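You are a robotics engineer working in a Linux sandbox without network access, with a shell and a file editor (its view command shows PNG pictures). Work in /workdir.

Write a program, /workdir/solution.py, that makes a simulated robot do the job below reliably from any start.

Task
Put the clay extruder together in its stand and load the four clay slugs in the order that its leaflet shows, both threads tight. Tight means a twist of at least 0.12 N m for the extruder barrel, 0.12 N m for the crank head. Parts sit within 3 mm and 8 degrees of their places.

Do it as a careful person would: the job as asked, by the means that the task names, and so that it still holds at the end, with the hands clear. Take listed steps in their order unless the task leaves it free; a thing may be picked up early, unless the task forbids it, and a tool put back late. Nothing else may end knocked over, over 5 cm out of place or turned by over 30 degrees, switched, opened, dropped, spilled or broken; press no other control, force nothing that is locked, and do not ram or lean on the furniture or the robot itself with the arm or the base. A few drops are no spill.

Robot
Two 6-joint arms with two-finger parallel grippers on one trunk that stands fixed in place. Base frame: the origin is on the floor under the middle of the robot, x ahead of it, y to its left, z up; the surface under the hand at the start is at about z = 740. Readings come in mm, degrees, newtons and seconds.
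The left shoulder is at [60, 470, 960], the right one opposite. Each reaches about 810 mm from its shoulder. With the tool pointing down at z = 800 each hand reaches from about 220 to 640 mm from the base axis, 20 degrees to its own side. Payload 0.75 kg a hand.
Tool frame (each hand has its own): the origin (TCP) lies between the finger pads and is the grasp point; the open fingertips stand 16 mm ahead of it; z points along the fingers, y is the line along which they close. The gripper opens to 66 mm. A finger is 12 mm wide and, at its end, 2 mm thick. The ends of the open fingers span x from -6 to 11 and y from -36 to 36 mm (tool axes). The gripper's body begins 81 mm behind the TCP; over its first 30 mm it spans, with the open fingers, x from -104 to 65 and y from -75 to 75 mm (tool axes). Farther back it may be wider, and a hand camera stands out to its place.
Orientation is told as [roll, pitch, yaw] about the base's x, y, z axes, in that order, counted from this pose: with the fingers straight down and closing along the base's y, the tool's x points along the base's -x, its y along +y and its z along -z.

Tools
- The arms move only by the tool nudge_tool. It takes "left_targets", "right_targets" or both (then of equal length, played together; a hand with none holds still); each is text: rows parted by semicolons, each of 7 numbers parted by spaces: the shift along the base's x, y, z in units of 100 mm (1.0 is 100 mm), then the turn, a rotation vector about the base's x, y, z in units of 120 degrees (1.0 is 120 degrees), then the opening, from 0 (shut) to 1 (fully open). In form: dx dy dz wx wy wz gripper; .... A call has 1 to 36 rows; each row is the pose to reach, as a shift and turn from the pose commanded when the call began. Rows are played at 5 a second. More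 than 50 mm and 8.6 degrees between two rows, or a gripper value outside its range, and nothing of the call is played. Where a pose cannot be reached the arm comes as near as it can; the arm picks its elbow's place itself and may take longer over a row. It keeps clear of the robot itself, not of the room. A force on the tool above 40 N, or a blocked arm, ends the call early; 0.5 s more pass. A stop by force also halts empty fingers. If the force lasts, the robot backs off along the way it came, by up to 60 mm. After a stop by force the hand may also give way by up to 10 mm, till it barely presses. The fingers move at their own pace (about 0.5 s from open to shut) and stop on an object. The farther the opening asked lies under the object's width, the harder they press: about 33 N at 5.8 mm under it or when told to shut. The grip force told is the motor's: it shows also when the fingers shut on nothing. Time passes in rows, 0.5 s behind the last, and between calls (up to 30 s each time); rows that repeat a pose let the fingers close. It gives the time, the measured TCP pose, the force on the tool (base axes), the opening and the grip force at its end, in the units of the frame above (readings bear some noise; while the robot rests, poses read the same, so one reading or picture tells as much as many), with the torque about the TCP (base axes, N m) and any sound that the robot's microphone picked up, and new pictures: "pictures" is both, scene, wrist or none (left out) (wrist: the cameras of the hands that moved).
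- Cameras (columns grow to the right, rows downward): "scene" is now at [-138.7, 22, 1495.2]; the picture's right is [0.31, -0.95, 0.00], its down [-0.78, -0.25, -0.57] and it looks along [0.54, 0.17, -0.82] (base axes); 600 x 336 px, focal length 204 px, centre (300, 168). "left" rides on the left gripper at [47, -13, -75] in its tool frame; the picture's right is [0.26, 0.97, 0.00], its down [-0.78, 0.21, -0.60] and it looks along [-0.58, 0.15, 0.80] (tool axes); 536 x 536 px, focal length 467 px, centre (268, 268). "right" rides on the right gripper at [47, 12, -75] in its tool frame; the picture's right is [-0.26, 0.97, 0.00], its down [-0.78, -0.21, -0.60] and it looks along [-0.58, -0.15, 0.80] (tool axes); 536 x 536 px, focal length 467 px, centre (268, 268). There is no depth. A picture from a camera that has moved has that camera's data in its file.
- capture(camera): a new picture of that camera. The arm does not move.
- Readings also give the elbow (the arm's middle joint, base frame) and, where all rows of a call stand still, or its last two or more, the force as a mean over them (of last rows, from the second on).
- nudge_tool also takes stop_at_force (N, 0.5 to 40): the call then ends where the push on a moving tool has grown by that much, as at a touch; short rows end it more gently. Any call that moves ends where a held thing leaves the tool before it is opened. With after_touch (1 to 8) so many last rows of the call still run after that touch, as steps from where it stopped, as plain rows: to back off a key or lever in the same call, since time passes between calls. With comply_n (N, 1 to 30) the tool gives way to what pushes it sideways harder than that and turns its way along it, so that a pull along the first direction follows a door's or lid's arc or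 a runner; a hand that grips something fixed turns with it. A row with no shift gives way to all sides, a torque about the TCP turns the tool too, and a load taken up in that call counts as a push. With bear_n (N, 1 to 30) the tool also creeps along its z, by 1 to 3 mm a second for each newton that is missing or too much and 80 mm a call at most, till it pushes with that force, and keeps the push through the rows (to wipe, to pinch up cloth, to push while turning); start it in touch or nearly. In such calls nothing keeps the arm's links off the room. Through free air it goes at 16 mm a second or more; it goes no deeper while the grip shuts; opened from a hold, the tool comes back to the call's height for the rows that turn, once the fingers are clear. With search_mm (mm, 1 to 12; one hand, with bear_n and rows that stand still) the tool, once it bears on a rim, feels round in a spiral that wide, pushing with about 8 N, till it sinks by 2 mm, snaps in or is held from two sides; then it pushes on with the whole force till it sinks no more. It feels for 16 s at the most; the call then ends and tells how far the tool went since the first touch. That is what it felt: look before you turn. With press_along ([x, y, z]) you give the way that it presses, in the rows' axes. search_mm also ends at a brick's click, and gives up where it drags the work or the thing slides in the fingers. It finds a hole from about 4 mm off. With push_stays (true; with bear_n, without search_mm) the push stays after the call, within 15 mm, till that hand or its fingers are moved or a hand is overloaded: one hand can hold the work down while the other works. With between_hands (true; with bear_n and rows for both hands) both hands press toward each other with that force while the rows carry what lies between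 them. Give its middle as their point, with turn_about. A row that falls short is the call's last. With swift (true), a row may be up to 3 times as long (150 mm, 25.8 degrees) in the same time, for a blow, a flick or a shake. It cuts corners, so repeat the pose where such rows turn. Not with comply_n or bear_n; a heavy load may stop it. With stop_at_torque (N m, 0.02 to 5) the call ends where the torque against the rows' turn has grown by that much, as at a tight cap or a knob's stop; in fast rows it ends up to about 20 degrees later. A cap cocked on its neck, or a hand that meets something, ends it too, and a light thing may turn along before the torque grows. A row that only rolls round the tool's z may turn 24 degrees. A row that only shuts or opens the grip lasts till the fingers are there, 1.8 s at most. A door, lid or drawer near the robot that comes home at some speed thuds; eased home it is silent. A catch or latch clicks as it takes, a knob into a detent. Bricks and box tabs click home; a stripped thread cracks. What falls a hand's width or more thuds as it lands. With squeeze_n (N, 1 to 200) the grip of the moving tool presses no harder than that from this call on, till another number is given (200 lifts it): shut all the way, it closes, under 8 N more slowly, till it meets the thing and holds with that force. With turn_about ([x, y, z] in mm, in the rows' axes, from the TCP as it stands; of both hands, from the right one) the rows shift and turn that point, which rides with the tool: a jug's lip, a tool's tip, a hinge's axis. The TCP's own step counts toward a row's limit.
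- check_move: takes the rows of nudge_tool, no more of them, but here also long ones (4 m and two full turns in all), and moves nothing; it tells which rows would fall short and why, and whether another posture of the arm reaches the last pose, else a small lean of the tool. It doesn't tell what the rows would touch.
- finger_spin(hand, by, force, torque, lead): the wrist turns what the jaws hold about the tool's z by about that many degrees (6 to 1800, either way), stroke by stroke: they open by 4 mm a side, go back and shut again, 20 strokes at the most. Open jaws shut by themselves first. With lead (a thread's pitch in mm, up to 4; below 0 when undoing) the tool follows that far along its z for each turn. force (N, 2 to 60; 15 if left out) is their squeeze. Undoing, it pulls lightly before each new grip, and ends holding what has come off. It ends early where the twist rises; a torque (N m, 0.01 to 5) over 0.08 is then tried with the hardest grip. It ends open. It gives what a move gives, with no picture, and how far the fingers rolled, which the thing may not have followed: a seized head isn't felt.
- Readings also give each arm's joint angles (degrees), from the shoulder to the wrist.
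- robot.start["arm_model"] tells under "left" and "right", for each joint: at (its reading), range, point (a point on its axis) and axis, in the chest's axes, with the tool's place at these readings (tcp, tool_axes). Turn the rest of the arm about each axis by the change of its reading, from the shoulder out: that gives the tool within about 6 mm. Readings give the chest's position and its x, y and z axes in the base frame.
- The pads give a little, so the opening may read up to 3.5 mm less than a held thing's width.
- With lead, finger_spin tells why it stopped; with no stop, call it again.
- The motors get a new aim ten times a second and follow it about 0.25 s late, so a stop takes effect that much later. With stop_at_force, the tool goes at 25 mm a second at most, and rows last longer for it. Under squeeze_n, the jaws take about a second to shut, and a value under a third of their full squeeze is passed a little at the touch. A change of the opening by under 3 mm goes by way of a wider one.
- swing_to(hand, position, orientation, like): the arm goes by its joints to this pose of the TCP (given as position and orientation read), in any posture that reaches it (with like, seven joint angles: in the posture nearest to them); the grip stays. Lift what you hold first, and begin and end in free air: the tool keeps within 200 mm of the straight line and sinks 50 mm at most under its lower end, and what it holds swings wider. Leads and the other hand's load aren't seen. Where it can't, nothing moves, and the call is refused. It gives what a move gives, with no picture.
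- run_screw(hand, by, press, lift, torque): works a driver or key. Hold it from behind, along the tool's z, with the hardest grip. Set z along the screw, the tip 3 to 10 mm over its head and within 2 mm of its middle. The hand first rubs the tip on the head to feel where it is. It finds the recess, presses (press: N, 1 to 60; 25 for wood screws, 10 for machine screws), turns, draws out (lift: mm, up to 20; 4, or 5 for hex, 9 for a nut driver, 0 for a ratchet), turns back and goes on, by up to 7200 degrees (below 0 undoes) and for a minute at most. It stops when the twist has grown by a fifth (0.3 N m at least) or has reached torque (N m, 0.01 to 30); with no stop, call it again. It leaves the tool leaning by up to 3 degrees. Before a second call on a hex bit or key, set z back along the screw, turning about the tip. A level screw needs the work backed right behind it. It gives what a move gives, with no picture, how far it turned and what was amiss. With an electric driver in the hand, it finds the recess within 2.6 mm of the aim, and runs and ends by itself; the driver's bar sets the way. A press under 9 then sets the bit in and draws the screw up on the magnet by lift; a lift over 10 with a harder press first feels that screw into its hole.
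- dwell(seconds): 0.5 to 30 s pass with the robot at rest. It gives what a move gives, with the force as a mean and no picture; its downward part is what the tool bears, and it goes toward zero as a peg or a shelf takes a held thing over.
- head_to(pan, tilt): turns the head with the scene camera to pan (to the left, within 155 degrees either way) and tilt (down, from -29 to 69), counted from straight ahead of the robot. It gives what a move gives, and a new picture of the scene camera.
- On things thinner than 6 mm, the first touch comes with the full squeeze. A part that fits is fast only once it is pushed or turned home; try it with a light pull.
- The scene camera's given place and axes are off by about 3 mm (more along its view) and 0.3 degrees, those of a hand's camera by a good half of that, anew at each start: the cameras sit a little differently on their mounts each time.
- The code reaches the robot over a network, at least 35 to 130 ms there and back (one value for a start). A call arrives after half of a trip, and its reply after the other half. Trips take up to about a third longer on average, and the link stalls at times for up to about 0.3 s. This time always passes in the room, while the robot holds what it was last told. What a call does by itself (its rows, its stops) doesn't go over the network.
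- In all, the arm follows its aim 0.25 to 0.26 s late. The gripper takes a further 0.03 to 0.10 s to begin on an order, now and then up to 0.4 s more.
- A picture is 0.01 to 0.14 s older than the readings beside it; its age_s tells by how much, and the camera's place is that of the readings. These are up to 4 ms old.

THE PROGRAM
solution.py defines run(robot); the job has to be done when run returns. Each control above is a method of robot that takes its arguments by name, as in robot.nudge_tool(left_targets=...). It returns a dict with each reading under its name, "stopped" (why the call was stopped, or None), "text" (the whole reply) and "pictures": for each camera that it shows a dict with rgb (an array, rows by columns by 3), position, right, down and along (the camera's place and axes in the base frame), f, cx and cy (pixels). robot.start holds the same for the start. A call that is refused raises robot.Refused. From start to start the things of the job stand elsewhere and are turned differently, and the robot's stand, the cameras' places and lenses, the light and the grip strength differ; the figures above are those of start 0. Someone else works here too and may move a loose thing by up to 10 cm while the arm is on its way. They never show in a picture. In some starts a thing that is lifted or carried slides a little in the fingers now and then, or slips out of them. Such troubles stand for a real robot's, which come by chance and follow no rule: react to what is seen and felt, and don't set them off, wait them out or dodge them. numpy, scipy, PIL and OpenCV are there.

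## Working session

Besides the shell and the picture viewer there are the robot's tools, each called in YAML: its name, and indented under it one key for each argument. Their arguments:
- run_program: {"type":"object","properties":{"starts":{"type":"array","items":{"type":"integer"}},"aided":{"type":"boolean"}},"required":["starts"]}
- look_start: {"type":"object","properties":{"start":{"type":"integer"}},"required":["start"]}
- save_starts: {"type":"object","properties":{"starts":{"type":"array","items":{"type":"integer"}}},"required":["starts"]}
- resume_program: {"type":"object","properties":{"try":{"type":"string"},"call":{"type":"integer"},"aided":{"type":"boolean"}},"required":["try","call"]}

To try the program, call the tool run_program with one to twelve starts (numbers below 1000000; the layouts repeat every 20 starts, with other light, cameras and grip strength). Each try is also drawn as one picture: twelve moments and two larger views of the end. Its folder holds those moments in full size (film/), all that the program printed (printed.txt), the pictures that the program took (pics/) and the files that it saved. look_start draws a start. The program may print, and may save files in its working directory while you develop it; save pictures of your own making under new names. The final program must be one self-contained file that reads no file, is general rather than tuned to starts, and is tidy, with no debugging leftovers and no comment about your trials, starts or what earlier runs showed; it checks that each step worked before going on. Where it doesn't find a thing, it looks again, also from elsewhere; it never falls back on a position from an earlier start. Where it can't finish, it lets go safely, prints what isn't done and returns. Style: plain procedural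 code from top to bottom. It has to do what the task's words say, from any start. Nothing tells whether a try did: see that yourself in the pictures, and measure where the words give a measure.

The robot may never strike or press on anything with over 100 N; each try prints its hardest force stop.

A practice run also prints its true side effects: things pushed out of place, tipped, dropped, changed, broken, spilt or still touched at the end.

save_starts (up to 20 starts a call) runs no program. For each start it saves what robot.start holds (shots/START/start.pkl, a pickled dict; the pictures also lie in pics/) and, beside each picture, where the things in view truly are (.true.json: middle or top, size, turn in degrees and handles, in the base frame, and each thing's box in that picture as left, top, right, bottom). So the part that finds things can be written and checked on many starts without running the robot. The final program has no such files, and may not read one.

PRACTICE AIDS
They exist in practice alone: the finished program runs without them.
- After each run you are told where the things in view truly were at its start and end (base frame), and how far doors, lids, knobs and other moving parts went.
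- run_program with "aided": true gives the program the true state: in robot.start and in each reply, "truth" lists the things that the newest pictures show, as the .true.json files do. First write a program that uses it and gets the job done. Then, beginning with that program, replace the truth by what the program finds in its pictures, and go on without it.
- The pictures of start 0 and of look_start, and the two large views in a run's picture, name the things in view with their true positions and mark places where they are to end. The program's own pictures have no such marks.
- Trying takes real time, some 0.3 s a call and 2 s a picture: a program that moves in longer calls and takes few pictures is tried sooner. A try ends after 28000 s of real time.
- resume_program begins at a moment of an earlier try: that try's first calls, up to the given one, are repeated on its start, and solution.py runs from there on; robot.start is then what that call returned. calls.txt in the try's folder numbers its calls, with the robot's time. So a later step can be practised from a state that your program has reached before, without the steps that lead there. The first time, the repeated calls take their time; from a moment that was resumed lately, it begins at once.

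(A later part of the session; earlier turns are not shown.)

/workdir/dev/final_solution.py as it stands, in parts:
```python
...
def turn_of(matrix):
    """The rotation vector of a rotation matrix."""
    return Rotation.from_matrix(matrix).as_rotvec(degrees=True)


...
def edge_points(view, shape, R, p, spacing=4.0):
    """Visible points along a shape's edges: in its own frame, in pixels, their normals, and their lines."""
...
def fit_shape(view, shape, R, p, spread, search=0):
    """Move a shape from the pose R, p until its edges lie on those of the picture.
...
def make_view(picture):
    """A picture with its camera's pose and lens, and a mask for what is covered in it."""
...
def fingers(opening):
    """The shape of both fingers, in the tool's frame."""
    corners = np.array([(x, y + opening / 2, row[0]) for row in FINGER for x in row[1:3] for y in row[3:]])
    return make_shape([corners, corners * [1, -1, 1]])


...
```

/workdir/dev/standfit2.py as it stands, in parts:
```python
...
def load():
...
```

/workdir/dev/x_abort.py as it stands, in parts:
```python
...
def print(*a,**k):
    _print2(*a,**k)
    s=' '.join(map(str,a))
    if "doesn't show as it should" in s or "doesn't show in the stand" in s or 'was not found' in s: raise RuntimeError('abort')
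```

run_program:
  starts: [401,403,405,407,409,411,413,415,417,419]

```text
start 401: the program ran to its end; ended at 910 s after 467 calls; force stops 0; side effects: none; picture: runs/056_start401/film.png
truly, at the start (base frame, mm): extruder nozzle middle [527.0, -43.0, 749.0], turned 36.0 degrees; die disc middle [482.0, -169.0, 757.0], turned -98.0 degrees; purple clay slug middle [343.0, -152.0, 747.0], turned -107.0 degrees; white clay slug middle [411.0, 117.0, 747.0], turned 113.0 degrees; pink clay slug middle [538.0, 204.0, 747.0], turned -50.0 degrees; black clay slug middle [310.0, -76.0, 747.0], turned 73.0 degrees; brass piston middle [310.0, 95.0, 748.0], turned -106.0 degrees; extruder barrel middle [254.0, 104.0, 783.0], turned 131.0 degrees; crank head middle [513.0, 129.0, 779.0], turned 106.0 degrees; extruder stand middle [425.0, -15.0, 765.0], turned -90.0 degrees; die rest middle [482.0, -169.0, 747.0], turned -98.0 degrees; label middle [393.0, 323.0, 802.0], turned -90.0 degrees; oval teal stone middle [365.0, -335.0, 745.0], turned -90.0 degrees; round yellow stone middle [430.0, -335.0, 745.0], turned -105.0 degrees; label stand middle [395.0, 323.0, 771.0], turned -90.0 degrees; extruder leaflet middle [696.0, -32.0, 873.0], turned -98.0 degrees
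truly, at the end (base frame, mm): white clay slug middle [460.0, 185.0, 747.0], turned 113.0 degrees; extruder barrel middle [425.0, -15.0, 833.0], turned -150.0 degrees; crank head middle [513.0, 129.0, 779.0], turned 107.0 degrees; label middle [393.0, 323.0, 802.0], turned -90.0 degrees; pink mailer right outer wall middle [343.0, 475.0, 741.0], turned to -0.0 degrees (shut 90.0, open 0.0); brass necklace middle [394.0, -540.0, 753.0], turned -90.0 degrees; pink mailer right inner wall middle [343.0, 413.0, 741.0], turned to -0.0 degrees (shut 90.0, open 0.0); pink mailer right back ear middle [421.0, 484.0, 741.0], turned to 0.0 degrees (shut 90.0, open 0.0); pink mailer right front ear middle [265.0, 484.0, 741.0], turned to -0.0 degrees (shut 90.0, open 0.0); setting pad middle [395.0, -540.0, 745.0], turned -90.0 degrees; purple teardrop stone middle [398.0, -384.0, 745.0], turned -115.0 degrees; label stand middle [395.0, 323.0, 771.0], turned -90.0 degrees; pink mailer middle [343.0, 585.0, 741.0], turned -90.0 degrees; oval teal stone middle [365.0, -335.0, 745.0], turned -90.0 degrees; pink mailer back wall middle [423.0, 585.0, 741.0], turned to -0.0 degrees (shut 90.0, open 0.0); pink mailer front wall middle [263.0, 585.0, 741.0], turned to 0.0 degrees (shut 90.0, open 0.0)
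truly, parts that move: pink mailer right outer wall turns from 90 (shut) to 0 (open) degrees: -0 at the start, -0 to -0 on the way, -0 at the end; pink mailer right wall top turns from 90 (shut) to 0 (open) degrees: -0 at the start, -0 to -0 on the way, -0 at the end; pink mailer right inner wall turns from 90 (shut) to 0 (open) degrees: -0 at the start, -0 to -0 on the way, -0 at the end; pink mailer right front ear turns from 90 (shut) to 0 (open) degrees: -0 at the start, -0 to -0 on the way, -0 at the end; pink mailer right back ear turns from 90 (shut) to 0 (open) degrees: 0 at the start, 0 to 0 on the way, 0 at the end; pink mailer back wall turns from 90 (shut) to 0 (open) degrees: -0 at the start, -0 to -0 on the way, -0 at the end; pink mailer front wall turns from 90 (shut) to 0 (open) degrees: 0 at the start, 0 to 0 on the way, 0 at the end; pink mailer right lid wing turns from 90 (shut) to 0 (open) degrees: 0 at the start, 0 to 0 on the way, 0 at the end
Trouble with the white slug: the white slug is no longer where it was
Trouble with the white slug: the white slug has swung in the fingers, too far to be put in
Trouble with the white slug: the white slug did not go in
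Trouble with the white slug: the white slug has swung in the fingers, too far to be put in
Trouble with the white slug: the white slug has swung in the fingers, too far to be put in
Trouble with the white slug: the white slug has swung in the fingers, too far to be put in
Stopped, because the white slug could not be put in its place. Not done: the white slug, the pink slug, the black slug, the piston, the crank.

start 403: the program ran to its end; ended at 1485 s after 739 calls; force stops 0; side effects: none; picture: runs/056_start403/film.png
truly, at the start (base frame, mm): extruder nozzle middle [605.0, -53.0, 749.0], turned 104.0 degrees; die disc middle [402.0, -212.0, 757.0], turned -95.0 degrees; purple clay slug middle [344.0, 182.0, 747.0], turned -49.0 degrees; white clay slug middle [615.0, 21.0, 747.0], turned -88.0 degrees; pink clay slug middle [287.0, -99.0, 747.0], turned 75.0 degrees; black clay slug middle [330.0, 55.0, 747.0], turned 102.0 degrees; brass piston middle [526.0, 121.0, 748.0], turned 21.0 degrees; extruder barrel middle [384.0, 6.0, 783.0], turned -38.0 degrees; crank head middle [456.0, 142.0, 779.0], turned 147.0 degrees; die rest middle [402.0, -212.0, 747.0], turned -95.0 degrees; extruder stand middle [475.0, -15.0, 765.0], turned -90.0 degrees; oval teal stone middle [415.0, -335.0, 745.0], turned -90.0 degrees; label middle [443.0, 323.0, 802.0], turned -90.0 degrees; small daisy stone middle [380.0, -382.0, 745.0], turned -70.0 degrees; label stand middle [445.0, 323.0, 771.0], turned -90.0 degrees; purple teardrop stone middle [448.0, -384.0, 745.0], turned -115.0 degrees
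truly, at the end (base frame, mm): extruder nozzle middle [475.0, -15.0, 791.0], turned 87.0 degrees; extruder barrel middle [475.0, -15.0, 833.0], turned -48.0 degrees; crank head middle [475.0, -15.0, 904.0], turned -142.0 degrees; pink mailer right front ear middle [315.0, 484.0, 741.0], turned to -0.0 degrees (shut 90.0, open 0.0); label middle [443.0, 323.0, 802.0], turned -90.0 degrees; pink mailer right outer wall middle [393.0, 475.0, 741.0], turned to -0.0 degrees (shut 90.0, open 0.0); pink mailer right inner wall middle [393.0, 413.0, 741.0], turned to -0.0 degrees (shut 90.0, open 0.0); small daisy stone middle [380.0, -382.0, 745.0], turned -70.0 degrees; brass necklace middle [444.0, -540.0, 753.0], turned -90.0 degrees; setting pad middle [445.0, -540.0, 745.0], turned -90.0 degrees; pink mailer front wall middle [314.0, 585.0, 741.0], turned to 0.0 degrees (shut 90.0, open 0.0); purple teardrop stone middle [448.0, -384.0, 745.0], turned -115.0 degrees; pink mailer middle [393.0, 585.0, 741.0], turned -90.0 degrees; pink mailer right back ear middle [471.0, 484.0, 741.0], turned to 0.0 degrees (shut 90.0, open 0.0); label stand middle [445.0, 323.0, 771.0], turned -90.0 degrees; oval teal stone middle [415.0, -335.0, 745.0], turned -90.0 degrees
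truly, parts that move: pink mailer right front ear turns from 90 (shut) to 0 (open) degrees: -0 at the start, -0 to -0 on the way, -0 at the end; pink mailer right outer wall turns from 90 (shut) to 0 (open) degrees: -0 at the start, -0 to -0 on the way, -0 at the end; pink mailer right wall top turns from 90 (shut) to 0 (open) degrees: -0 at the start, -0 to -0 on the way, -0 at the end; pink mailer right inner wall turns from 90 (shut) to 0 (open) degrees: -0 at the start, -0 to -0 on the way, -0 at the end; pink mailer front wall turns from 90 (shut) to 0 (open) degrees: 0 at the start, 0 to 0 on the way, 0 at the end; pink mailer right back ear turns from 90 (shut) to 0 (open) degrees: 0 at the start, 0 to 0 on the way, 0 at the end; pink mailer back wall turns from 90 (shut) to 0 (open) degrees: -0 at the start, -0 to -0 on the way, -0 at the end; pink mailer right lid wing turns from 90 (shut) to 0 (open) degrees: 0 at the start, 0 to 0 on the way, 0 at the end
Trouble with the pink slug: the pink slug is no longer where it was
The extruder is put together and loaded, and both threads are tight.

start 405: the program ran to its end; ended at 1122 s after 587 calls; force stops 0; side effects: none; picture: runs/056_start405/film.png
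truly, at the start (base frame, mm): extruder nozzle middle [531.0, 5.0, 749.0], turned 164.0 degrees; die disc middle [336.0, -91.0, 757.0], turned -115.0 degrees; purple clay slug middle [490.0, 170.0, 747.0], turned 75.0 degrees; white clay slug middle [405.0, -122.0, 747.0], turned 29.0 degrees; pink clay slug middle [320.0, 2.0, 747.0], turned -125.0 degrees; black clay slug middle [333.0, 156.0, 747.0], turned -120.0 degrees; brass piston middle [518.0, 70.0, 748.0], turned -103.0 degrees; extruder barrel middle [238.0, 74.0, 783.0], turned 2.0 degrees; crank head middle [498.0, -181.0, 779.0], turned 146.0 degrees; die rest middle [336.0, -91.0, 747.0], turned -115.0 degrees; extruder stand middle [425.0, 35.0, 765.0], turned -90.0 degrees; oval teal stone middle [365.0, -285.0, 745.0], turned -90.0 degrees; round yellow stone middle [430.0, -285.0, 745.0], turned -105.0 degrees; label middle [393.0, 373.0, 802.0], turned -90.0 degrees; small daisy stone middle [330.0, -332.0, 745.0], turned -70.0 degrees; purple teardrop stone middle [398.0, -334.0, 745.0], turned -115.0 degrees
truly, at the end (base frame, mm): extruder nozzle middle [425.0, 35.0, 791.0], turned 147.0 degrees; extruder barrel middle [425.0, 35.0, 833.0], turned 126.0 degrees; crank head middle [425.0, 35.0, 905.0], turned 145.0 degrees; label middle [393.0, 373.0, 802.0], turned -90.0 degrees; brass necklace middle [394.0, -490.0, 753.0], turned -90.0 degrees; pink mailer right inner wall middle [343.0, 463.0, 741.0], turned to -0.0 degrees (shut 90.0, open 0.0); pink mailer right wall top middle [343.0, 494.0, 741.0], turned to -0.0 degrees (shut 90.0, open 0.0); setting pad middle [395.0, -490.0, 745.0], turned -90.0 degrees; label stand middle [395.0, 373.0, 771.0], turned -90.0 degrees; pink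 mailer right outer wall middle [343.0, 525.0, 741.0], turned to -0.0 degrees (shut 90.0, open 0.0); pink mailer right front ear middle [265.0, 534.0, 741.0], turned to -0.0 degrees (shut 90.0, open 0.0); pink mailer right back ear middle [421.0, 534.0, 741.0], turned to 0.0 degrees (shut 90.0, open 0.0); small daisy stone middle [330.0, -332.0, 745.0], turned -70.0 degrees; purple teardrop stone middle [398.0, -334.0, 745.0], turned -115.0 degrees; pink mailer middle [343.0, 635.0, 741.0], turned -90.0 degrees; pink mailer front wall middle [264.0, 635.0, 741.0], turned to 0.0 degrees (shut 90.0, open 0.0)
truly, parts that move: pink mailer right inner wall turns from 90 (shut) to 0 (open) degrees: -0 at the start, -0 to -0 on the way, -0 at the end; pink mailer right wall top turns from 90 (shut) to 0 (open) degrees: -0 at the start, -0 to -0 on the way, -0 at the end; pink mailer right outer wall turns from 90 (shut) to 0 (open) degrees: -0 at the start, -0 to -0 on the way, -0 at the end; pink mailer right front ear turns from 90 (shut) to 0 (open) degrees: -0 at the start, -0 to -0 on the way, -0 at the end; pink mailer right back ear turns from 90 (shut) to 0 (open) degrees: 0 at the start, 0 to 0 on the way, 0 at the end; pink mailer front wall turns from 90 (shut) to 0 (open) degrees: 0 at the start, 0 to 0 on the way, 0 at the end
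The extruder is put together and loaded, and both threads are tight.

start 407: the program ran to its end; ended at 1069 s after 558 calls; force stops 0; side effects: none; picture: runs/056_start407/film.png
truly, at the start (base frame, mm): extruder nozzle middle [298.0, 185.0, 749.0], turned -57.0 degrees; die disc middle [392.0, -37.0, 757.0], turned -73.0 degrees; purple clay slug middle [444.0, 245.0, 747.0], turned 59.0 degrees; white clay slug middle [278.0, 128.0, 747.0], turned 168.0 degrees; pink clay slug middle [453.0, 19.0, 747.0], turned 71.0 degrees; black clay slug middle [559.0, 335.0, 747.0], turned 52.0 degrees; brass piston middle [248.0, 49.0, 748.0], turned 59.0 degrees; extruder barrel middle [489.0, -67.0, 783.0], turned -6.0 degrees; crank head middle [516.0, 269.0, 779.0], turned -70.0 degrees; die rest middle [392.0, -37.0, 747.0], turned -73.0 degrees; extruder stand middle [425.0, 135.0, 765.0], turned -90.0 degrees; round yellow stone middle [430.0, -185.0, 745.0], turned -105.0 degrees; label middle [393.0, 473.0, 802.0], turned -90.0 degrees; small daisy stone middle [330.0, -232.0, 745.0], turned -70.0 degrees; purple teardrop stone middle [398.0, -234.0, 745.0], turned -115.0 degrees; label stand middle [395.0, 473.0, 771.0], turned -90.0 degrees
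truly, at the end (base frame, mm): extruder nozzle middle [425.0, 135.0, 791.0], turned 27.0 degrees; extruder barrel middle [425.0, 135.0, 833.0], turned 48.0 degrees; crank head middle [425.0, 135.0, 904.0], turned -133.0 degrees; label middle [393.0, 473.0, 802.0], turned -90.0 degrees; label stand middle [395.0, 473.0, 771.0], turned -90.0 degrees; brass necklace middle [394.0, -390.0, 753.0], turned -90.0 degrees; setting pad middle [395.0, -390.0, 745.0], turned -90.0 degrees; pink mailer right inner wall middle [343.0, 563.0, 741.0], turned to -0.0 degrees (shut 90.0, open 0.0); pink mailer right outer wall middle [343.0, 625.0, 741.0], turned to -0.0 degrees (shut 90.0, open 0.0); pink mailer right front ear middle [265.0, 634.0, 741.0], turned to -0.0 degrees (shut 90.0, open 0.0); pink mailer right back ear middle [421.0, 634.0, 741.0], turned to 0.0 degrees (shut 90.0, open 0.0); small daisy stone middle [330.0, -232.0, 745.0], turned -70.0 degrees; pink mailer right lid wing middle [503.0, 641.0, 741.0], turned to 0.0 degrees (shut 90.0, open 0.0); purple teardrop stone middle [398.0, -234.0, 745.0], turned -115.0 degrees; pink mailer middle [343.0, 735.0, 741.0], turned -90.0 degrees; pink mailer front wall middle [264.0, 735.0, 741.0], turned to 0.0 degrees (shut 90.0, open 0.0)
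truly, parts that move: pink mailer right inner wall turns from 90 (shut) to 0 (open) degrees: -0 at the start, -0 to -0 on the way, -0 at the end; pink mailer right wall top turns from 90 (shut) to 0 (open) degrees: -0 at the start, -0 to -0 on the way, -0 at the end; pink mailer right outer wall turns from 90 (shut) to 0 (open) degrees: -0 at the start, -0 to -0 on the way, -0 at the end; pink mailer right front ear turns from 90 (shut) to 0 (open) degrees: -0 at the start, -0 to -0 on the way, -0 at the end; pink mailer right back ear turns from 90 (shut) to 0 (open) degrees: 0 at the start, 0 to 0 on the way, 0 at the end; pink mailer right lid wing turns from 90 (shut) to 0 (open) degrees: 0 at the start, 0 to 0 on the way, 0 at the end; pink mailer front wall turns from 90 (shut) to 0 (open) degrees: 0 at the start, 0 to 0 on the way, 0 at the end
The extruder is put together and loaded, and both threads are tight.

start 409: the program ran to its end; ended at 1089 s after 570 calls; force stops 0; side effects: none; picture: runs/056_start409/film.png
truly, at the start (base frame, mm): extruder nozzle middle [538.0, 118.0, 749.0], turned 51.0 degrees; die disc middle [540.0, -14.0, 757.0], turned -74.0 degrees; purple clay slug middle [371.0, 263.0, 747.0], turned -173.0 degrees; white clay slug middle [268.0, 174.0, 747.0], turned -45.0 degrees; pink clay slug middle [262.0, 217.0, 747.0], turned -123.0 degrees; black clay slug middle [556.0, 222.0, 747.0], turned 158.0 degrees; brass piston middle [336.0, 30.0, 748.0], turned 30.0 degrees; extruder barrel middle [341.0, -25.0, 783.0], turned 152.0 degrees; crank head middle [421.0, 242.0, 779.0], turned -178.0 degrees; extruder stand middle [425.0, 85.0, 765.0], turned -90.0 degrees; label middle [393.0,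 423.0, 802.0], turned -90.0 degrees; die rest middle [540.0, -14.0, 747.0], turned -74.0 degrees; label stand middle [395.0, 423.0, 771.0], turned -90.0 degrees; oval teal stone middle [365.0, -235.0, 745.0], turned -90.0 degrees; small daisy stone middle [330.0, -282.0, 745.0], turned -70.0 degrees; pink mailer right inner wall middle [343.0, 513.0, 741.0], turned to -0.0 degrees (shut 90.0, open 0.0)
truly, at the end (base frame, mm): extruder nozzle middle [425.0, 85.0, 791.0], turned 27.0 degrees; extruder barrel middle [425.0, 85.0, 833.0], turned 164.0 degrees; crank head middle [425.0, 85.0, 904.0], turned -138.0 degrees; label middle [393.0, 423.0, 802.0], turned -90.0 degrees; label stand middle [395.0, 423.0, 771.0], turned -90.0 degrees; brass necklace middle [394.0, -440.0, 753.0], turned -90.0 degrees; pink mailer right inner wall middle [343.0, 513.0, 741.0], turned to -0.0 degrees (shut 90.0, open 0.0); setting pad middle [395.0, -440.0, 745.0], turned -90.0 degrees; pink mailer right wall top middle [343.0, 544.0, 741.0], turned to -0.0 degrees (shut 90.0, open 0.0); pink mailer right outer wall middle [343.0, 575.0, 741.0], turned to -0.0 degrees (shut 90.0, open 0.0); pink mailer right front ear middle [265.0, 584.0, 741.0], turned to -0.0 degrees (shut 90.0, open 0.0); pink mailer right back ear middle [421.0, 584.0, 741.0], turned to 0.0 degrees (shut 90.0, open 0.0); small daisy stone middle [330.0, -282.0, 745.0], turned -70.0 degrees; purple teardrop stone middle [398.0, -284.0, 745.0], turned -115.0 degrees; pink mailer right lid wing middle [503.0, 591.0, 741.0], turned to 0.0 degrees (shut 90.0, open 0.0); pink mailer middle [343.0, 685.0, 741.0], turned -90.0 degrees
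truly, parts that move: pink mailer right inner wall turns from 90 (shut) to 0 (open) degrees: -0 at the start, -0 to -0 on the way, -0 at the end; pink mailer right wall top turns from 90 (shut) to 0 (open) degrees: -0 at the start, -0 to -0 on the way, -0 at the end; pink mailer right outer wall turns from 90 (shut) to 0 (open) degrees: -0 at the start, -0 to -0 on the way, -0 at the end; pink mailer right front ear turns from 90 (shut) to 0 (open) degrees: -0 at the start, -0 to -0 on the way, -0 at the end; pink mailer right back ear turns from 90 (shut) to 0 (open) degrees: 0 at the start, 0 to 0 on the way, 0 at the end; pink mailer right lid wing turns from 90 (shut) to 0 (open) degrees: 0 at the start, 0 to 0 on the way, 0 at the end
The extruder is put together and loaded, and both threads are tight.

start 411: the program ran to its end; ended at 1120 s after 586 calls; force stops 0; side effects: none; picture: runs/056_start411/film.png
truly, at the start (base frame, mm): extruder nozzle middle [492.0, -127.0, 749.0], turned -9.0 degrees; purple clay slug middle [279.0, 29.0, 747.0], turned 128.0 degrees; pink clay slug middle [298.0, 93.0, 747.0], turned 103.0 degrees; brass piston middle [490.0, -177.0, 748.0], turned -103.0 degrees; extruder barrel middle [417.0, 118.0, 783.0], turned -132.0 degrees; crank head middle [489.0, 43.0, 779.0], turned -140.0 degrees; die rest middle [311.0, -198.0, 747.0], turned -105.0 degrees; extruder stand middle [375.0, -65.0, 765.0], turned -90.0 degrees; round yellow stone middle [380.0, -385.0, 745.0], turned -105.0 degrees; label middle [343.0, 273.0, 802.0], turned -90.0 degrees; extruder leaflet middle [666.0, -114.0, 873.0], turned -96.0 degrees; purple teardrop stone middle [348.0, -434.0, 745.0], turned -115.0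 degrees; label stand middle [345.0, 273.0, 771.0], turned -90.0 degrees; small daisy stone middle [280.0, -432.0, 745.0], turned -70.0 degrees; pink mailer right inner wall middle [293.0, 363.0, 741.0], turned to -0.0 degrees (shut 90.0, open 0.0)
truly, at the end (base frame, mm): brass piston middle [374.0, -65.0, 858.0], turned -82.0 degrees; extruder barrel middle [375.0, -65.0, 833.0], turned 161.0 degrees; crank head middle [375.0, -65.0, 904.0], turned -150.0 degrees; purple teardrop stone middle [348.0, -434.0, 745.0], turned -115.0 degrees; small daisy stone middle [280.0, -432.0, 745.0], turned -70.0 degrees; pink mailer right back ear middle [371.0, 434.0, 741.0], turned to 0.0 degrees (shut 90.0, open 0.0); pink mailer right outer wall middle [293.0, 425.0, 741.0], turned to -0.0 degrees (shut 90.0, open 0.0); square pink stone middle [415.0, -432.0, 745.0], turned -80.0 degrees; pink mailer back wall middle [373.0, 535.0, 741.0], turned to -0.0 degrees (shut 90.0, open 0.0); round yellow stone middle [380.0, -385.0, 745.0], turned -105.0 degrees; pink mailer middle [293.0, 535.0, 741.0], turned -90.0 degrees; brass necklace middle [344.0, -590.0, 753.0], turned -90.0 degrees; setting pad middle [345.0, -590.0, 745.0], turned -90.0 degrees; label middle [343.0, 273.0, 802.0], turned -90.0 degrees; pink mailer right inner wall middle [293.0, 363.0, 741.0], turned to -0.0 degrees (shut 90.0, open 0.0); pink mailer right lid wing middle [453.0, 441.0, 741.0], turned to 0.0 degrees (shut 90.0, open 0.0)
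truly, parts that move: pink mailer right inner wall turns from 90 (shut) to 0 (open) degrees: -0 at the start, -0 to -0 on the way, -0 at the end; pink mailer right back ear turns from 90 (shut) to 0 (open) degrees: 0 at the start, 0 to 0 on the way, 0 at the end; pink mailer right outer wall turns from 90 (shut) to 0 (open) degrees: -0 at the start, -0 to -0 on the way, -0 at the end; pink mailer back wall turns from 90 (shut) to 0 (open) degrees: -0 at the start, -0 to -0 on the way, -0 at the end; pink mailer right front ear turns from 90 (shut) to 0 (open) degrees: -0 at the start, -0 to -0 on the way, -0 at the end; pink mailer right lid wing turns from 90 (shut) to 0 (open) degrees: 0 at the start, 0 to 0 on the way, 0 at the end; pink mailer lid turns from 90 (shut) to 0 (open) degrees: -0 at the start, -0 to -0 on the way, -0 at the end; pink mailer right wall top turns from 90 (shut) to 0 (open) degrees: -0 at the start, -0 to -0 on the way, -0 at the end
The extruder is put together and loaded, and both threads are tight.

start 413: the program ran to its end; ended at 1108 s after 559 calls; force stops 0; side effects: none; picture: runs/056_start413/film.png
truly, at the start (base frame, mm): extruder nozzle middle [333.0, -184.0, 749.0], turned 97.0 degrees; die disc middle [299.0, -44.0, 757.0], turned -88.0 degrees; purple clay slug middle [536.0, 43.0, 747.0], turned -170.0 degrees; white clay slug middle [539.0, 174.0, 747.0], turned 44.0 degrees; pink clay slug middle [399.0, -101.0, 747.0], turned -71.0 degrees; black clay slug middle [512.0, 293.0, 747.0], turned 91.0 degrees; brass piston middle [475.0, -29.0, 748.0], turned -177.0 degrees; extruder barrel middle [533.0, -19.0, 783.0], turned -161.0 degrees; crank head middle [422.0, 223.0, 779.0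], turned 54.0 degrees; extruder stand middle [425.0, 85.0, 765.0], turned -90.0 degrees; die rest middle [299.0, -44.0, 747.0], turned -88.0 degrees; oval teal stone middle [365.0, -235.0, 745.0], turned -90.0 degrees; small daisy stone middle [330.0, -282.0, 745.0], turned -70.0 degrees; round yellow stone middle [430.0, -235.0, 745.0], turned -105.0 degrees; label middle [393.0, 423.0, 802.0], turned -90.0 degrees; purple teardrop stone middle [398.0, -284.0, 745.0], turned -115.0 degrees
truly, at the end (base frame, mm): extruder nozzle middle [425.0, 85.0, 791.0], turned 27.0 degrees; extruder barrel middle [425.0, 85.0, 833.0], turned -121.0 degrees; crank head middle [425.0, 85.0, 905.0], turned 47.0 degrees; label middle [393.0, 423.0, 802.0], turned -90.0 degrees; label stand middle [395.0, 423.0, 771.0], turned -90.0 degrees; brass necklace middle [394.0, -440.0, 753.0], turned -90.0 degrees; pink mailer right inner wall middle [343.0, 513.0, 741.0], turned to -0.0 degrees (shut 90.0, open 0.0); setting pad middle [395.0, -440.0, 745.0], turned -90.0 degrees; pink mailer right outer wall middle [343.0, 575.0, 741.0], turned to -0.0 degrees (shut 90.0, open 0.0); pink mailer right front ear middle [265.0, 584.0, 741.0], turned to -0.0 degrees (shut 90.0, open 0.0); pink mailer right back ear middle [421.0, 584.0, 741.0], turned to 0.0 degrees (shut 90.0, open 0.0); small daisy stone middle [330.0, -282.0, 745.0], turned -70.0 degrees; pink mailer right lid wing middle [503.0, 591.0, 741.0], turned to 0.0 degrees (shut 90.0, open 0.0); pink mailer middle [343.0, 685.0, 741.0], turned -90.0 degrees; pink mailer front wall middle [263.0, 685.0, 741.0], turned to 0.0 degrees (shut 90.0, open 0.0); pink mailer back wall middle [423.0, 685.0, 741.0], turned to -0.0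 degrees (shut 90.0, open 0.0)
truly, parts that move: pink mailer right inner wall turns from 90 (shut) to 0 (open) degrees: -0 at the start, -0 to -0 on the way, -0 at the end; pink mailer right outer wall turns from 90 (shut) to 0 (open) degrees: -0 at the start, -0 to -0 on the way, -0 at the end; pink mailer right front ear turns from 90 (shut) to 0 (open) degrees: -0 at the start, -0 to -0 on the way, -0 at the end; pink mailer right back ear turns from 90 (shut) to 0 (open) degrees: 0 at the start, 0 to 0 on the way, 0 at the end; pink mailer right wall top turns from 90 (shut) to 0 (open) degrees: -0 at the start, -0 to -0 on the way, -0 at the end; pink mailer right lid wing turns from 90 (shut) to 0 (open) degrees: 0 at the start, 0 to 0 on the way, 0 at the end; pink mailer front wall turns from 90 (shut) to 0 (open) degrees: 0 at the start, 0 to 0 on the way, 0 at the end; pink mailer back wall turns from 90 (shut) to 0 (open) degrees: -0 at the start, -0 to -0 on the way, -0 at the end
The extruder is put together and loaded, and both threads are tight.

start 415: the program ran to its end; ended at 1119 s after 594 calls; force stops 0; side effects: none; picture: runs/056_start415/film.png
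truly, at the start (base frame, mm): extruder nozzle middle [273.0, 90.0, 749.0], turned 95.0 degrees; die disc middle [425.0, -325.0, 757.0], turned -115.0 degrees; purple clay slug middle [519.0, -133.0, 747.0], turned 172.0 degrees; white clay slug middle [447.0, -5.0, 747.0], turned 166.0 degrees; pink clay slug middle [286.0, -127.0, 747.0], turned 155.0 degrees; black clay slug middle [548.0, -34.0, 747.0], turned -89.0 degrees; brass piston middle [369.0, 78.0, 748.0], turned 47.0 degrees; extruder barrel middle [552.0, -388.0, 783.0], turned -164.0 degrees; crank head middle [439.0, 62.0, 779.0], turned -17.0 degrees; label middle [393.0, 223.0, 802.0], turned -90.0 degrees; extruder stand middle [425.0, -115.0, 765.0], turned -90.0 degrees; label stand middle [395.0, 223.0, 771.0], turned -90.0 degrees; die rest middle [425.0, -325.0, 747.0], turned -115.0 degrees; oval teal stone middle [365.0, -435.0, 745.0], turned -90.0 degrees; pink mailer right inner wall middle [343.0, 313.0, 741.0], turned to -0.0 degrees (shut 90.0, open 0.0); round yellow stone middle [430.0, -435.0, 745.0], turned -105.0 degrees
truly, at the end (base frame, mm): extruder nozzle middle [425.0, -115.0, 791.0], turned 27.0 degrees; extruder barrel middle [425.0, -115.0, 833.0], turned -112.0 degrees; crank head middle [425.0, -115.0, 905.0], turned -38.0 degrees; small daisy stone middle [330.0, -482.0, 745.0], turned -70.0 degrees; pink mailer middle [343.0, 485.0, 741.0], turned -90.0 degrees; oval teal stone middle [365.0, -435.0, 745.0], turned -90.0 degrees; purple teardrop stone middle [398.0, -484.0, 745.0], turned -115.0 degrees; pink mailer front wall middle [264.0, 485.0, 741.0], turned to 0.0 degrees (shut 90.0, open 0.0); pink mailer back wall middle [423.0, 485.0, 741.0],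 turned to -0.0 degrees (shut 90.0, open 0.0); pink mailer right outer wall middle [343.0, 375.0, 741.0], turned to -0.0 degrees (shut 90.0, open 0.0); round yellow stone middle [430.0, -435.0, 745.0], turned -105.0 degrees; pink mailer right front ear middle [265.0, 384.0, 741.0], turned to -0.0 degrees (shut 90.0, open 0.0); pink mailer left outer wall middle [343.0, 595.0, 741.0], turned to -0.0 degrees (shut 90.0, open 0.0); pink mailer right back ear middle [421.0, 384.0, 741.0], turned to 0.0 degrees (shut 90.0, open 0.0); pink mailer left front ear middle [265.0, 586.0, 741.0], turned to -0.0 degrees (shut 90.0, open 0.0); square pink stone middle [465.0, -482.0, 745.0], turned -80.0 degrees
truly, parts that move: pink mailer right inner wall turns from 90 (shut) to 0 (open) degrees: -0 at the start, -0 to -0 on the way, -0 at the end; pink mailer front wall turns from 90 (shut) to 0 (open) degrees: 0 at the start, 0 to 0 on the way, 0 at the end; pink mailer right outer wall turns from 90 (shut) to 0 (open) degrees: -0 at the start, -0 to -0 on the way, -0 at the end; pink mailer back wall turns from 90 (shut) to 0 (open) degrees: -0 at the start, -0 to -0 on the way, -0 at the end; pink mailer right front ear turns from 90 (shut) to 0 (open) degrees: -0 at the start, -0 to -0 on the way, -0 at the end; pink mailer right back ear turns from 90 (shut) to 0 (open) degrees: 0 at the start, 0 to 0 on the way, 0 at the end; pink mailer right wall top turns from 90 (shut) to 0 (open) degrees: -0 at the start, -0 to -0 on the way, -0 at the end; pink mailer left outer wall turns from 90 (shut) to 0 (open) degrees: -0 at the start, -0 to -0 on the way, -0 at the end
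The extruder is put together and loaded, and both threads are tight.

start 417: the program ran to its end; ended at 1231 s after 602 calls; force stops 0; side effects: none; picture: runs/056_start417/film.png
truly, at the start (base frame, mm): extruder nozzle middle [284.0, -110.0, 749.0], turned 69.0 degrees; die disc middle [380.0, -232.0, 757.0], turned -109.0 degrees; purple clay slug middle [519.0, -51.0, 747.0], turned 174.0 degrees; white clay slug middle [478.0, 200.0, 747.0], turned -57.0 degrees; pink clay slug middle [334.0, 46.0, 747.0], turned -67.0 degrees; brass piston middle [342.0, 146.0, 748.0], turned -1.0 degrees; extruder barrel middle [528.0, -93.0, 783.0], turned 1.0 degrees; crank head middle [415.0, 123.0, 779.0], turned -1.0 degrees; label middle [393.0, 323.0, 802.0], turned -90.0 degrees; extruder stand middle [425.0, -15.0, 765.0], turned -90.0 degrees; label stand middle [395.0, 323.0, 771.0], turned -90.0 degrees; die rest middle [380.0, -232.0, 747.0], turned -109.0 degrees; pink mailer right inner wall middle [343.0, 413.0, 741.0], turned to -0.0 degrees (shut 90.0, open 0.0); pink mailer right wall top middle [343.0, 444.0, 741.0], turned to -0.0 degrees (shut 90.0, open 0.0); round yellow stone middle [430.0, -335.0, 745.0], turned -105.0 degrees; pink mailer right outer wall middle [343.0, 475.0, 741.0], turned to -0.0 degrees (shut 90.0, open 0.0)
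truly, at the end (base frame, mm): extruder nozzle middle [425.0, -15.0, 791.0], turned 28.0 degrees; brass piston middle [425.0, -16.0, 858.0], turned -42.0 degrees; extruder barrel middle [425.0, -15.0, 833.0], turned 75.0 degrees; crank head middle [425.0, -15.0, 904.0], turned 37.0 degrees; label middle [393.0, 323.0, 802.0], turned -90.0 degrees; pink mailer right outer wall middle [343.0, 475.0, 741.0], turned to -0.0 degrees (shut 90.0, open 0.0); pink mailer right wall top middle [343.0, 444.0, 741.0], turned to -0.0 degrees (shut 90.0, open 0.0); brass necklace middle [394.0, -540.0, 753.0], turned -90.0 degrees; pink mailer right inner wall middle [343.0, 413.0, 741.0], turned to -0.0 degrees (shut 90.0, open 0.0); pink mailer right front ear middle [265.0, 484.0, 741.0], turned to -0.0 degrees (shut 90.0, open 0.0); small daisy stone middle [330.0, -382.0, 745.0], turned -70.0 degrees; setting pad middle [395.0, -540.0, 745.0], turned -90.0 degrees; pink mailer right back ear middle [421.0, 484.0, 741.0], turned to 0.0 degrees (shut 90.0, open 0.0); purple teardrop stone middle [398.0, -384.0, 745.0], turned -115.0 degrees; label stand middle [395.0, 323.0, 771.0], turned -90.0 degrees; pink mailer middle [343.0, 585.0, 741.0], turned -90.0 degrees
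truly, parts that move: pink mailer right inner wall turns from 90 (shut) to 0 (open) degrees: -0 at the start, -0 to -0 on the way, -0 at the end; pink mailer right wall top turns from 90 (shut) to 0 (open) degrees: -0 at the start, -0 to -0 on the way, -0 at the end; pink mailer right outer wall turns from 90 (shut) to 0 (open) degrees: -0 at the start, -0 to -0 on the way, -0 at the end; pink mailer right front ear turns from 90 (shut) to 0 (open) degrees: -0 at the start, -0 to -0 on the way, -0 at the end; pink mailer right back ear turns from 90 (shut) to 0 (open) degrees: 0 at the start, 0 to 0 on the way, 0 at the end; pink mailer front wall turns from 90 (shut) to 0 (open) degrees: 0 at the start, 0 to 0 on the way, 0 at the end; pink mailer back wall turns from 90 (shut) to 0 (open) degrees: -0 at the start, -0 to -0 on the way, -0 at the end
The extruder is put together and loaded, and both threads are tight.

start 419: the program ran to its end; ended at 63 s after 20 calls; force stops 0; side effects: none; picture: runs/056_start419/film.png
truly, at the start (base frame, mm): extruder nozzle middle [519.0, -44.0, 749.0], turned -85.0 degrees; die disc middle [434.0, -112.0, 757.0], turned -77.0 degrees; purple clay slug middle [334.0, 310.0, 747.0], turned 129.0 degrees; white clay slug middle [263.0, -100.0, 747.0], turned -15.0 degrees; pink clay slug middle [507.0, 215.0, 747.0], turned 25.0 degrees; black clay slug middle [412.0, 207.0, 747.0], turned -100.0 degrees; brass piston middle [405.0, -34.0, 748.0], turned 134.0 degrees; extruder barrel middle [349.0, -110.0, 783.0], turned -124.0 degrees; crank head middle [414.0, 312.0, 779.0], turned 146.0 degrees; extruder stand middle [425.0, 85.0, 765.0], turned -90.0 degrees; die rest middle [434.0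, -112.0, 747.0], turned -77.0 degrees; label middle [393.0, 423.0, 802.0], turned -90.0 degrees; label stand middle [395.0, 423.0, 771.0], turned -90.0 degrees; small daisy stone middle [330.0, -282.0, 745.0], turned -70.0 degrees; purple teardrop stone middle [398.0, -284.0, 745.0], turned -115.0 degrees; square pink stone middle [465.0, -282.0, 745.0], turned -80.0 degrees
truly, at the end (base frame, mm): extruder nozzle middle [519.0, -44.0, 749.0], turned -85.0 degrees; die disc middle [434.0, -112.0, 757.0], turned -77.0 degrees; white clay slug middle [263.0, -100.0, 747.0], turned -15.0 degrees; pink clay slug middle [507.0, 215.0, 747.0], turned 25.0 degrees; black clay slug middle [412.0, 207.0, 747.0], turned -100.0 degrees; brass piston middle [405.0, -34.0, 748.0], turned 134.0 degrees; extruder barrel middle [349.0, -110.0, 783.0], turned -124.0 degrees; crank head middle [414.0, 312.0, 779.0], turned 146.0 degrees; label middle [393.0, 423.0, 802.0], turned -90.0 degrees; label stand middle [395.0, 423.0, 771.0], turned -90.0 degrees; pink mailer right inner wall middle [343.0, 513.0, 741.0], turned to -0.0 degrees (shut 90.0, open 0.0); brass necklace middle [394.0, -440.0, 753.0], turned -90.0 degrees; pink mailer right wall top middle [343.0, 544.0, 741.0], turned to -0.0 degrees (shut 90.0, open 0.0); setting pad middle [395.0, -440.0, 745.0], turned -90.0 degrees; pink mailer right outer wall middle [343.0, 575.0, 741.0], turned to -0.0 degrees (shut 90.0, open 0.0); pink mailer right front ear middle [265.0, 584.0, 741.0], turned to -0.0 degrees (shut 90.0, open 0.0)
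truly, parts that move: pink mailer right inner wall turns from 90 (shut) to 0 (open) degrees: -0 at the start, -0 to -0 on the way, -0 at the end; pink mailer right wall top turns from 90 (shut) to 0 (open) degrees: -0 at the start, -0 to -0 on the way, -0 at the end; pink mailer right outer wall turns from 90 (shut) to 0 (open) degrees: -0 at the start, -0 to -0 on the way, -0 at the end; pink mailer right front ear turns from 90 (shut) to 0 (open) degrees: -0 at the start, -0 to -0 on the way, -0 at the end; pink mailer right back ear turns from 90 (shut) to 0 (open) degrees: 0 at the start, 0 to 0 on the way, 0 at the end
Stopped, because the left hand's camera doesn't make out the stand. Not done: the nozzle, the die, the barrel, the slugs, the piston, the crank.
```

```bash
cd /workdir; cat runs/056_start419/calls.txt | cut -c1-120; ls runs/056_start419/pics; ls runs/056_start401/pics | tail -75 | tr '\n' ' '; python3 - <<'EOF'
import glob,cv2,numpy as np
fs=sorted(glob.glob('runs/056_start419/pics/*left*.png'))
T=[cv2.resize(cv2.imread(f)[::-1,::-1],(400,400)) for f in fs]
for t,f in zip(T,fs): cv2.putText(t,f.split('/')[-1],(3,14),0,.5,(0,255,255))
while len(T)%4: T.append(T[0]*0)
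cv2.imwrite('view/tmp.png',np.vstack([np.hstack(T[k:k+4]) for k in range(0,len(T),4)]))
EOF
```

```text
1 0.8 s swing_to
2 1.6 s swing_to
3 4.2 s nudge_tool
4 9.3 s nudge_tool
5 10.5 s head_to
6 15.3 s nudge_tool
7 16.1 s nudge_tool
8 22.4 s nudge_tool
9 23.2 s nudge_tool
10 31.8 s nudge_tool
11 32.6 s nudge_tool
12 38.2 s nudge_tool
13 39.0 s nudge_tool
14 43.7 s nudge_tool
15 44.5 s nudge_tool
16 50.2 s nudge_tool
17 51.0 s nudge_tool
18 57.5 s nudge_tool
19 58.3 s nudge_tool
20 63.1 s nudge_tool
000_left.json
000_left.png
000_right.json
000_right.png
000_scene.json
000_scene.png
006_scene.json
006_scene.png
008_left.json
008_left.png
012_left.json
012_left.png
015_left.json
015_left.png
018_left.json
018_left.png
021_left.json
021_left.png
024_left.json
024_left.png
027_left.json
027_left.png
264_right.png 295_right.json 295_right.png 297_scene.json 297_scene.png 299_right.json 299_right.png 301_right.json 301_right.png 311_right.json 311_right.png 314_right.json 314_right.png 317_right.json 317_right.png 325_right.json 325_right.png 327_scene.json 327_scene.png 329_left.json 329_left.png 331_left.json 331_left.png 336_scene.json 336_scene.png 338_left.json 338_left.png 340_left.json 340_left.png 345_left.json 345_left.png 362_scene.json 362_scene.png 364_left.json 364_left.png 366_left.json 366_left.png 373_left.json 373_left.png 375_left.json 375_left.png 378_left.json 378_left.png 391_left.json 391_left.png 393_left.json 393_left.png 408_left.json 408_left.png 410_left.json 410_left.png 436_scene.json 436_scene.png 438_left.json 438_left.png 440_left.json 440_left.png 445_left.json 445_left.png 462_scene.json 462_scene.png 464_left.json 464_left.png 466_left.json 466_left.png 472_left.json 472_left.png 489_scene.json 489_scene.png 491_left.json 491_left.png 493_left.json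 493_left.png 500_left.json 500_left.png 
```

View /workdir/view/tmp.png

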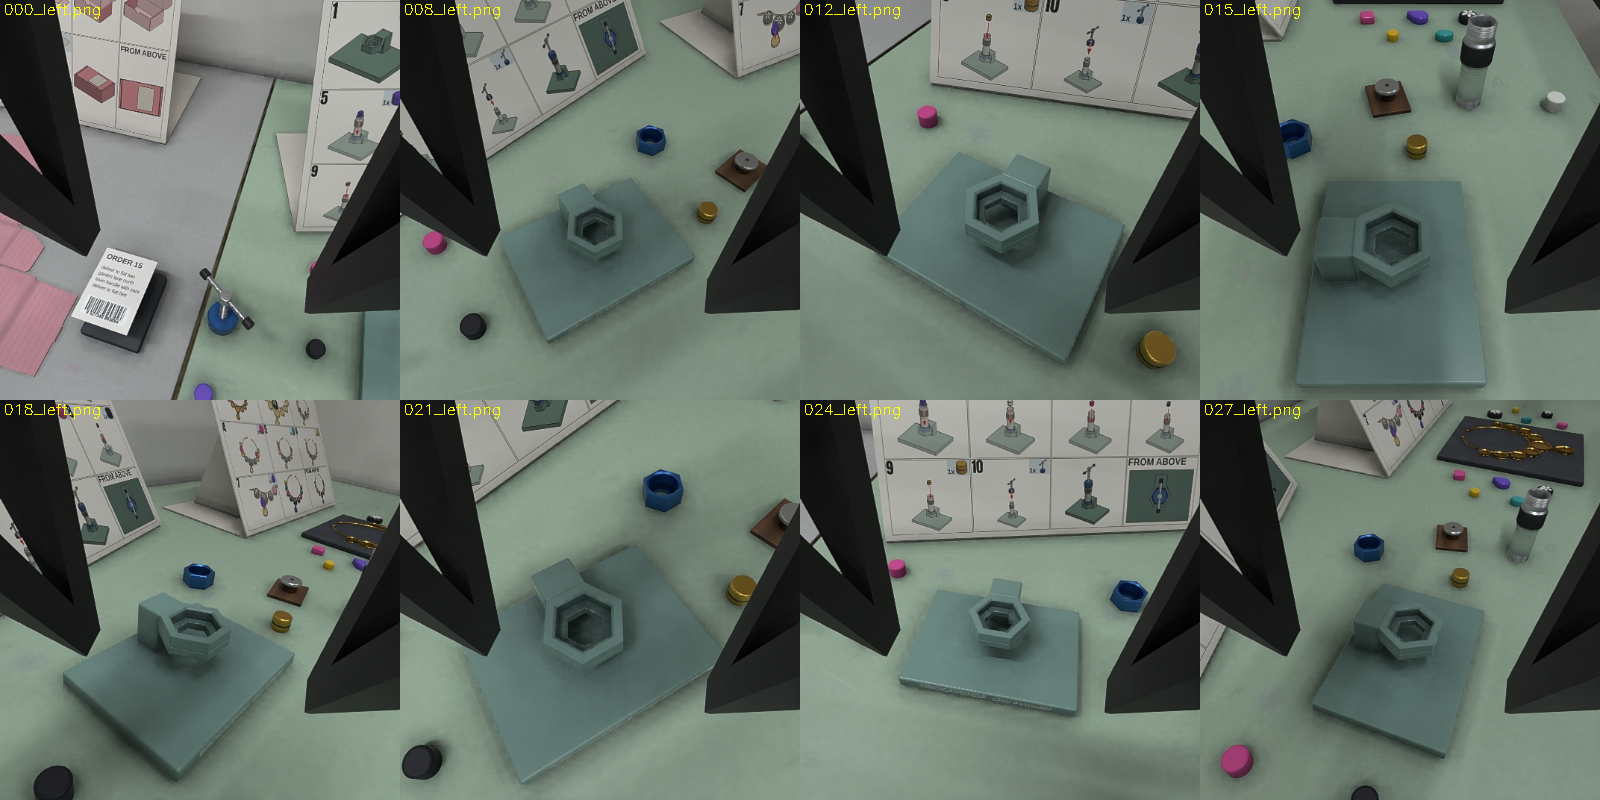

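```bash
cd /workdir; cat runs/056_start419/pics/008_left.json; cat > dev/an90.py <<'EOF'
import sys,glob,json,cv2,numpy as np
sys.path.insert(0,'/workdir/dev');import final_solution as S
np.set_printoptions(precision=2,suppress=True,linewidth=200)
def toolview(f,side):
    rgb=cv2.imread(f)[:,:,::-1];sg=1 if side=='left' else -1
    j=json.load(open(f[:-3]+'json'))
    pic=dict(rgb=rgb,position=[47,-12.5*sg,-75],right=[.26*sg,.97,0],down=[-.78,.21*sg,-.6],along=[-.58,.15*sg,.8],f=j.get('f',467),cx=j.get('cx',268),cy=j.get('cy',268))
    return S.make_view(pic)
if __name__=='__main__':
  T=[]
  for run in ('419','417','415'):
    for f in sorted(glob.glob('runs/056_start%s/pics/*left.png'%run))[1:8 if run=='419' else 3]:
        v=toolview(f,'left');v['covered'][int(.62*536):]=1
        out=[]
        for search in (20,35):
            fit=S.fit_shape(v,S.fingers(66),*S.ORIGIN,[1.7]*3+[.17]*3,search)
            out.append('%.2f n%d %s %s'%(fit['share'],fit['count'],fit['p'],S.turn_of(fit['R'])))
        print(run,f[-12:],v['f'],out)
        im=cv2.imread(f)
        for u in S.edge_points(v,S.fingers(66),fit['R'],fit['p'])[1]: cv2.circle(im,tuple(int(x) for x in u),1,(0,0,255),-1)
        T.append(cv2.resize(im[::-1,::-1],(500,500)))
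  cv2.imwrite('view/tmp.png',np.hstack([T[0],T[3],T[7]]))
EOF
timeout 100 python3 dev/an90.py; python3 - <<'EOF'
import glob,cv2,numpy as np
ns='331 340 345 366 373 375 378 391 393 408 410 440 445 466 472 500'.split()
T=[]
for n in ns:
    t=cv2.resize(cv2.imread('runs/056_start401/pics/%s_left.png'%n)[::-1,::-1],(380,380));cv2.putText(t,n,(3,14),0,.5,(0,255,255));T.append(t)
cv2.imwrite('view/tmp2.png',np.vstack([np.hstack(T[k:k+4]) for k in range(0,len(T),4)]))
EOF
```

```text
{"position": [287.5, 166.6, 1034.9], "right": [0.5425, 0.84, 0.0011], "down": [0.6734, -0.4357, 0.5972], "along": [0.5021, -0.3233, -0.8021], "f": 467.4, "cx": 268.0, "cy": 268.0, "age_s": 0.017}419 008_left.png 467.4 ['0.58 n196 [-1.18  0.59  0.41] [-0.04 -0.    0.02]', '0.58 n196 [-1.18  0.59  0.41] [-0.04 -0.    0.02]']
419 012_left.png 467.4 ['0.59 n195 [-1.24  0.58  0.02] [-0.04 -0.01  0.02]', '0.59 n195 [-1.24  0.58  0.02] [-0.04 -0.01  0.02]']
419 015_left.png 467.4 ['0.59 n195 [-1.21  0.58  0.27] [-0.04 -0.    0.02]', '0.59 n195 [-1.21  0.58  0.27] [-0.04 -0.    0.02]']
419 018_left.png 467.4 ['0.57 n195 [-1.24  0.58  0.03] [-0.02  0.    0.01]', '0.57 n195 [-1.24  0.58  0.03] [-0.02  0.    0.01]']
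419 021_left.png 467.4 ['0.58 n194 [-1.24  0.58  0.07] [-0.04 -0.01  0.02]', '0.58 n194 [-1.24  0.58  0.07] [-0.04 -0.01  0.02]']
419 024_left.png 467.4 ['0.58 n196 [-1.19  0.59  0.23] [-0.04 -0.01  0.03]', '0.58 n196 [-1.19  0.59  0.23] [-0.04 -0.01  0.03]']
419 027_left.png 467.4 ['0.59 n194 [-1.22  0.58  0.13] [-0.03 -0.01  0.01]', '0.59 n194 [-1.22  0.58  0.13] [-0.03 -0.01  0.01]']
417 009_left.png 467.4 ['1.00 n203 [ 1.02 -0.29  0.8 ] [-0.07 -0.07  0.09]', '1.00 n203 [ 1.02 -0.29  0.8 ] [-0.07 -0.07  0.09]']
417 012_left.png 467.4 ['1.00 n203 [ 1.03 -0.3   0.82] [-0.1  -0.08  0.06]', '1.00 n203 [ 1.03 -0.3   0.82] [-0.1  -0.08  0.06]']
415 009_left.png 467.4 ['1.00 n197 [-0.92 -1.24  0.16] [ 0.13 -0.07 -0.15]', '1.00 n197 [-0.92 -1.24  0.16] [ 0.13 -0.07 -0.15]']
415 012_left.png 467.4 ['1.00 n198 [-0.92 -1.24  0.2 ] [ 0.12 -0.06 -0.14]', '1.00 n198 [-0.92 -1.24  0.2 ] [ 0.12 -0.06 -0.14]']
```

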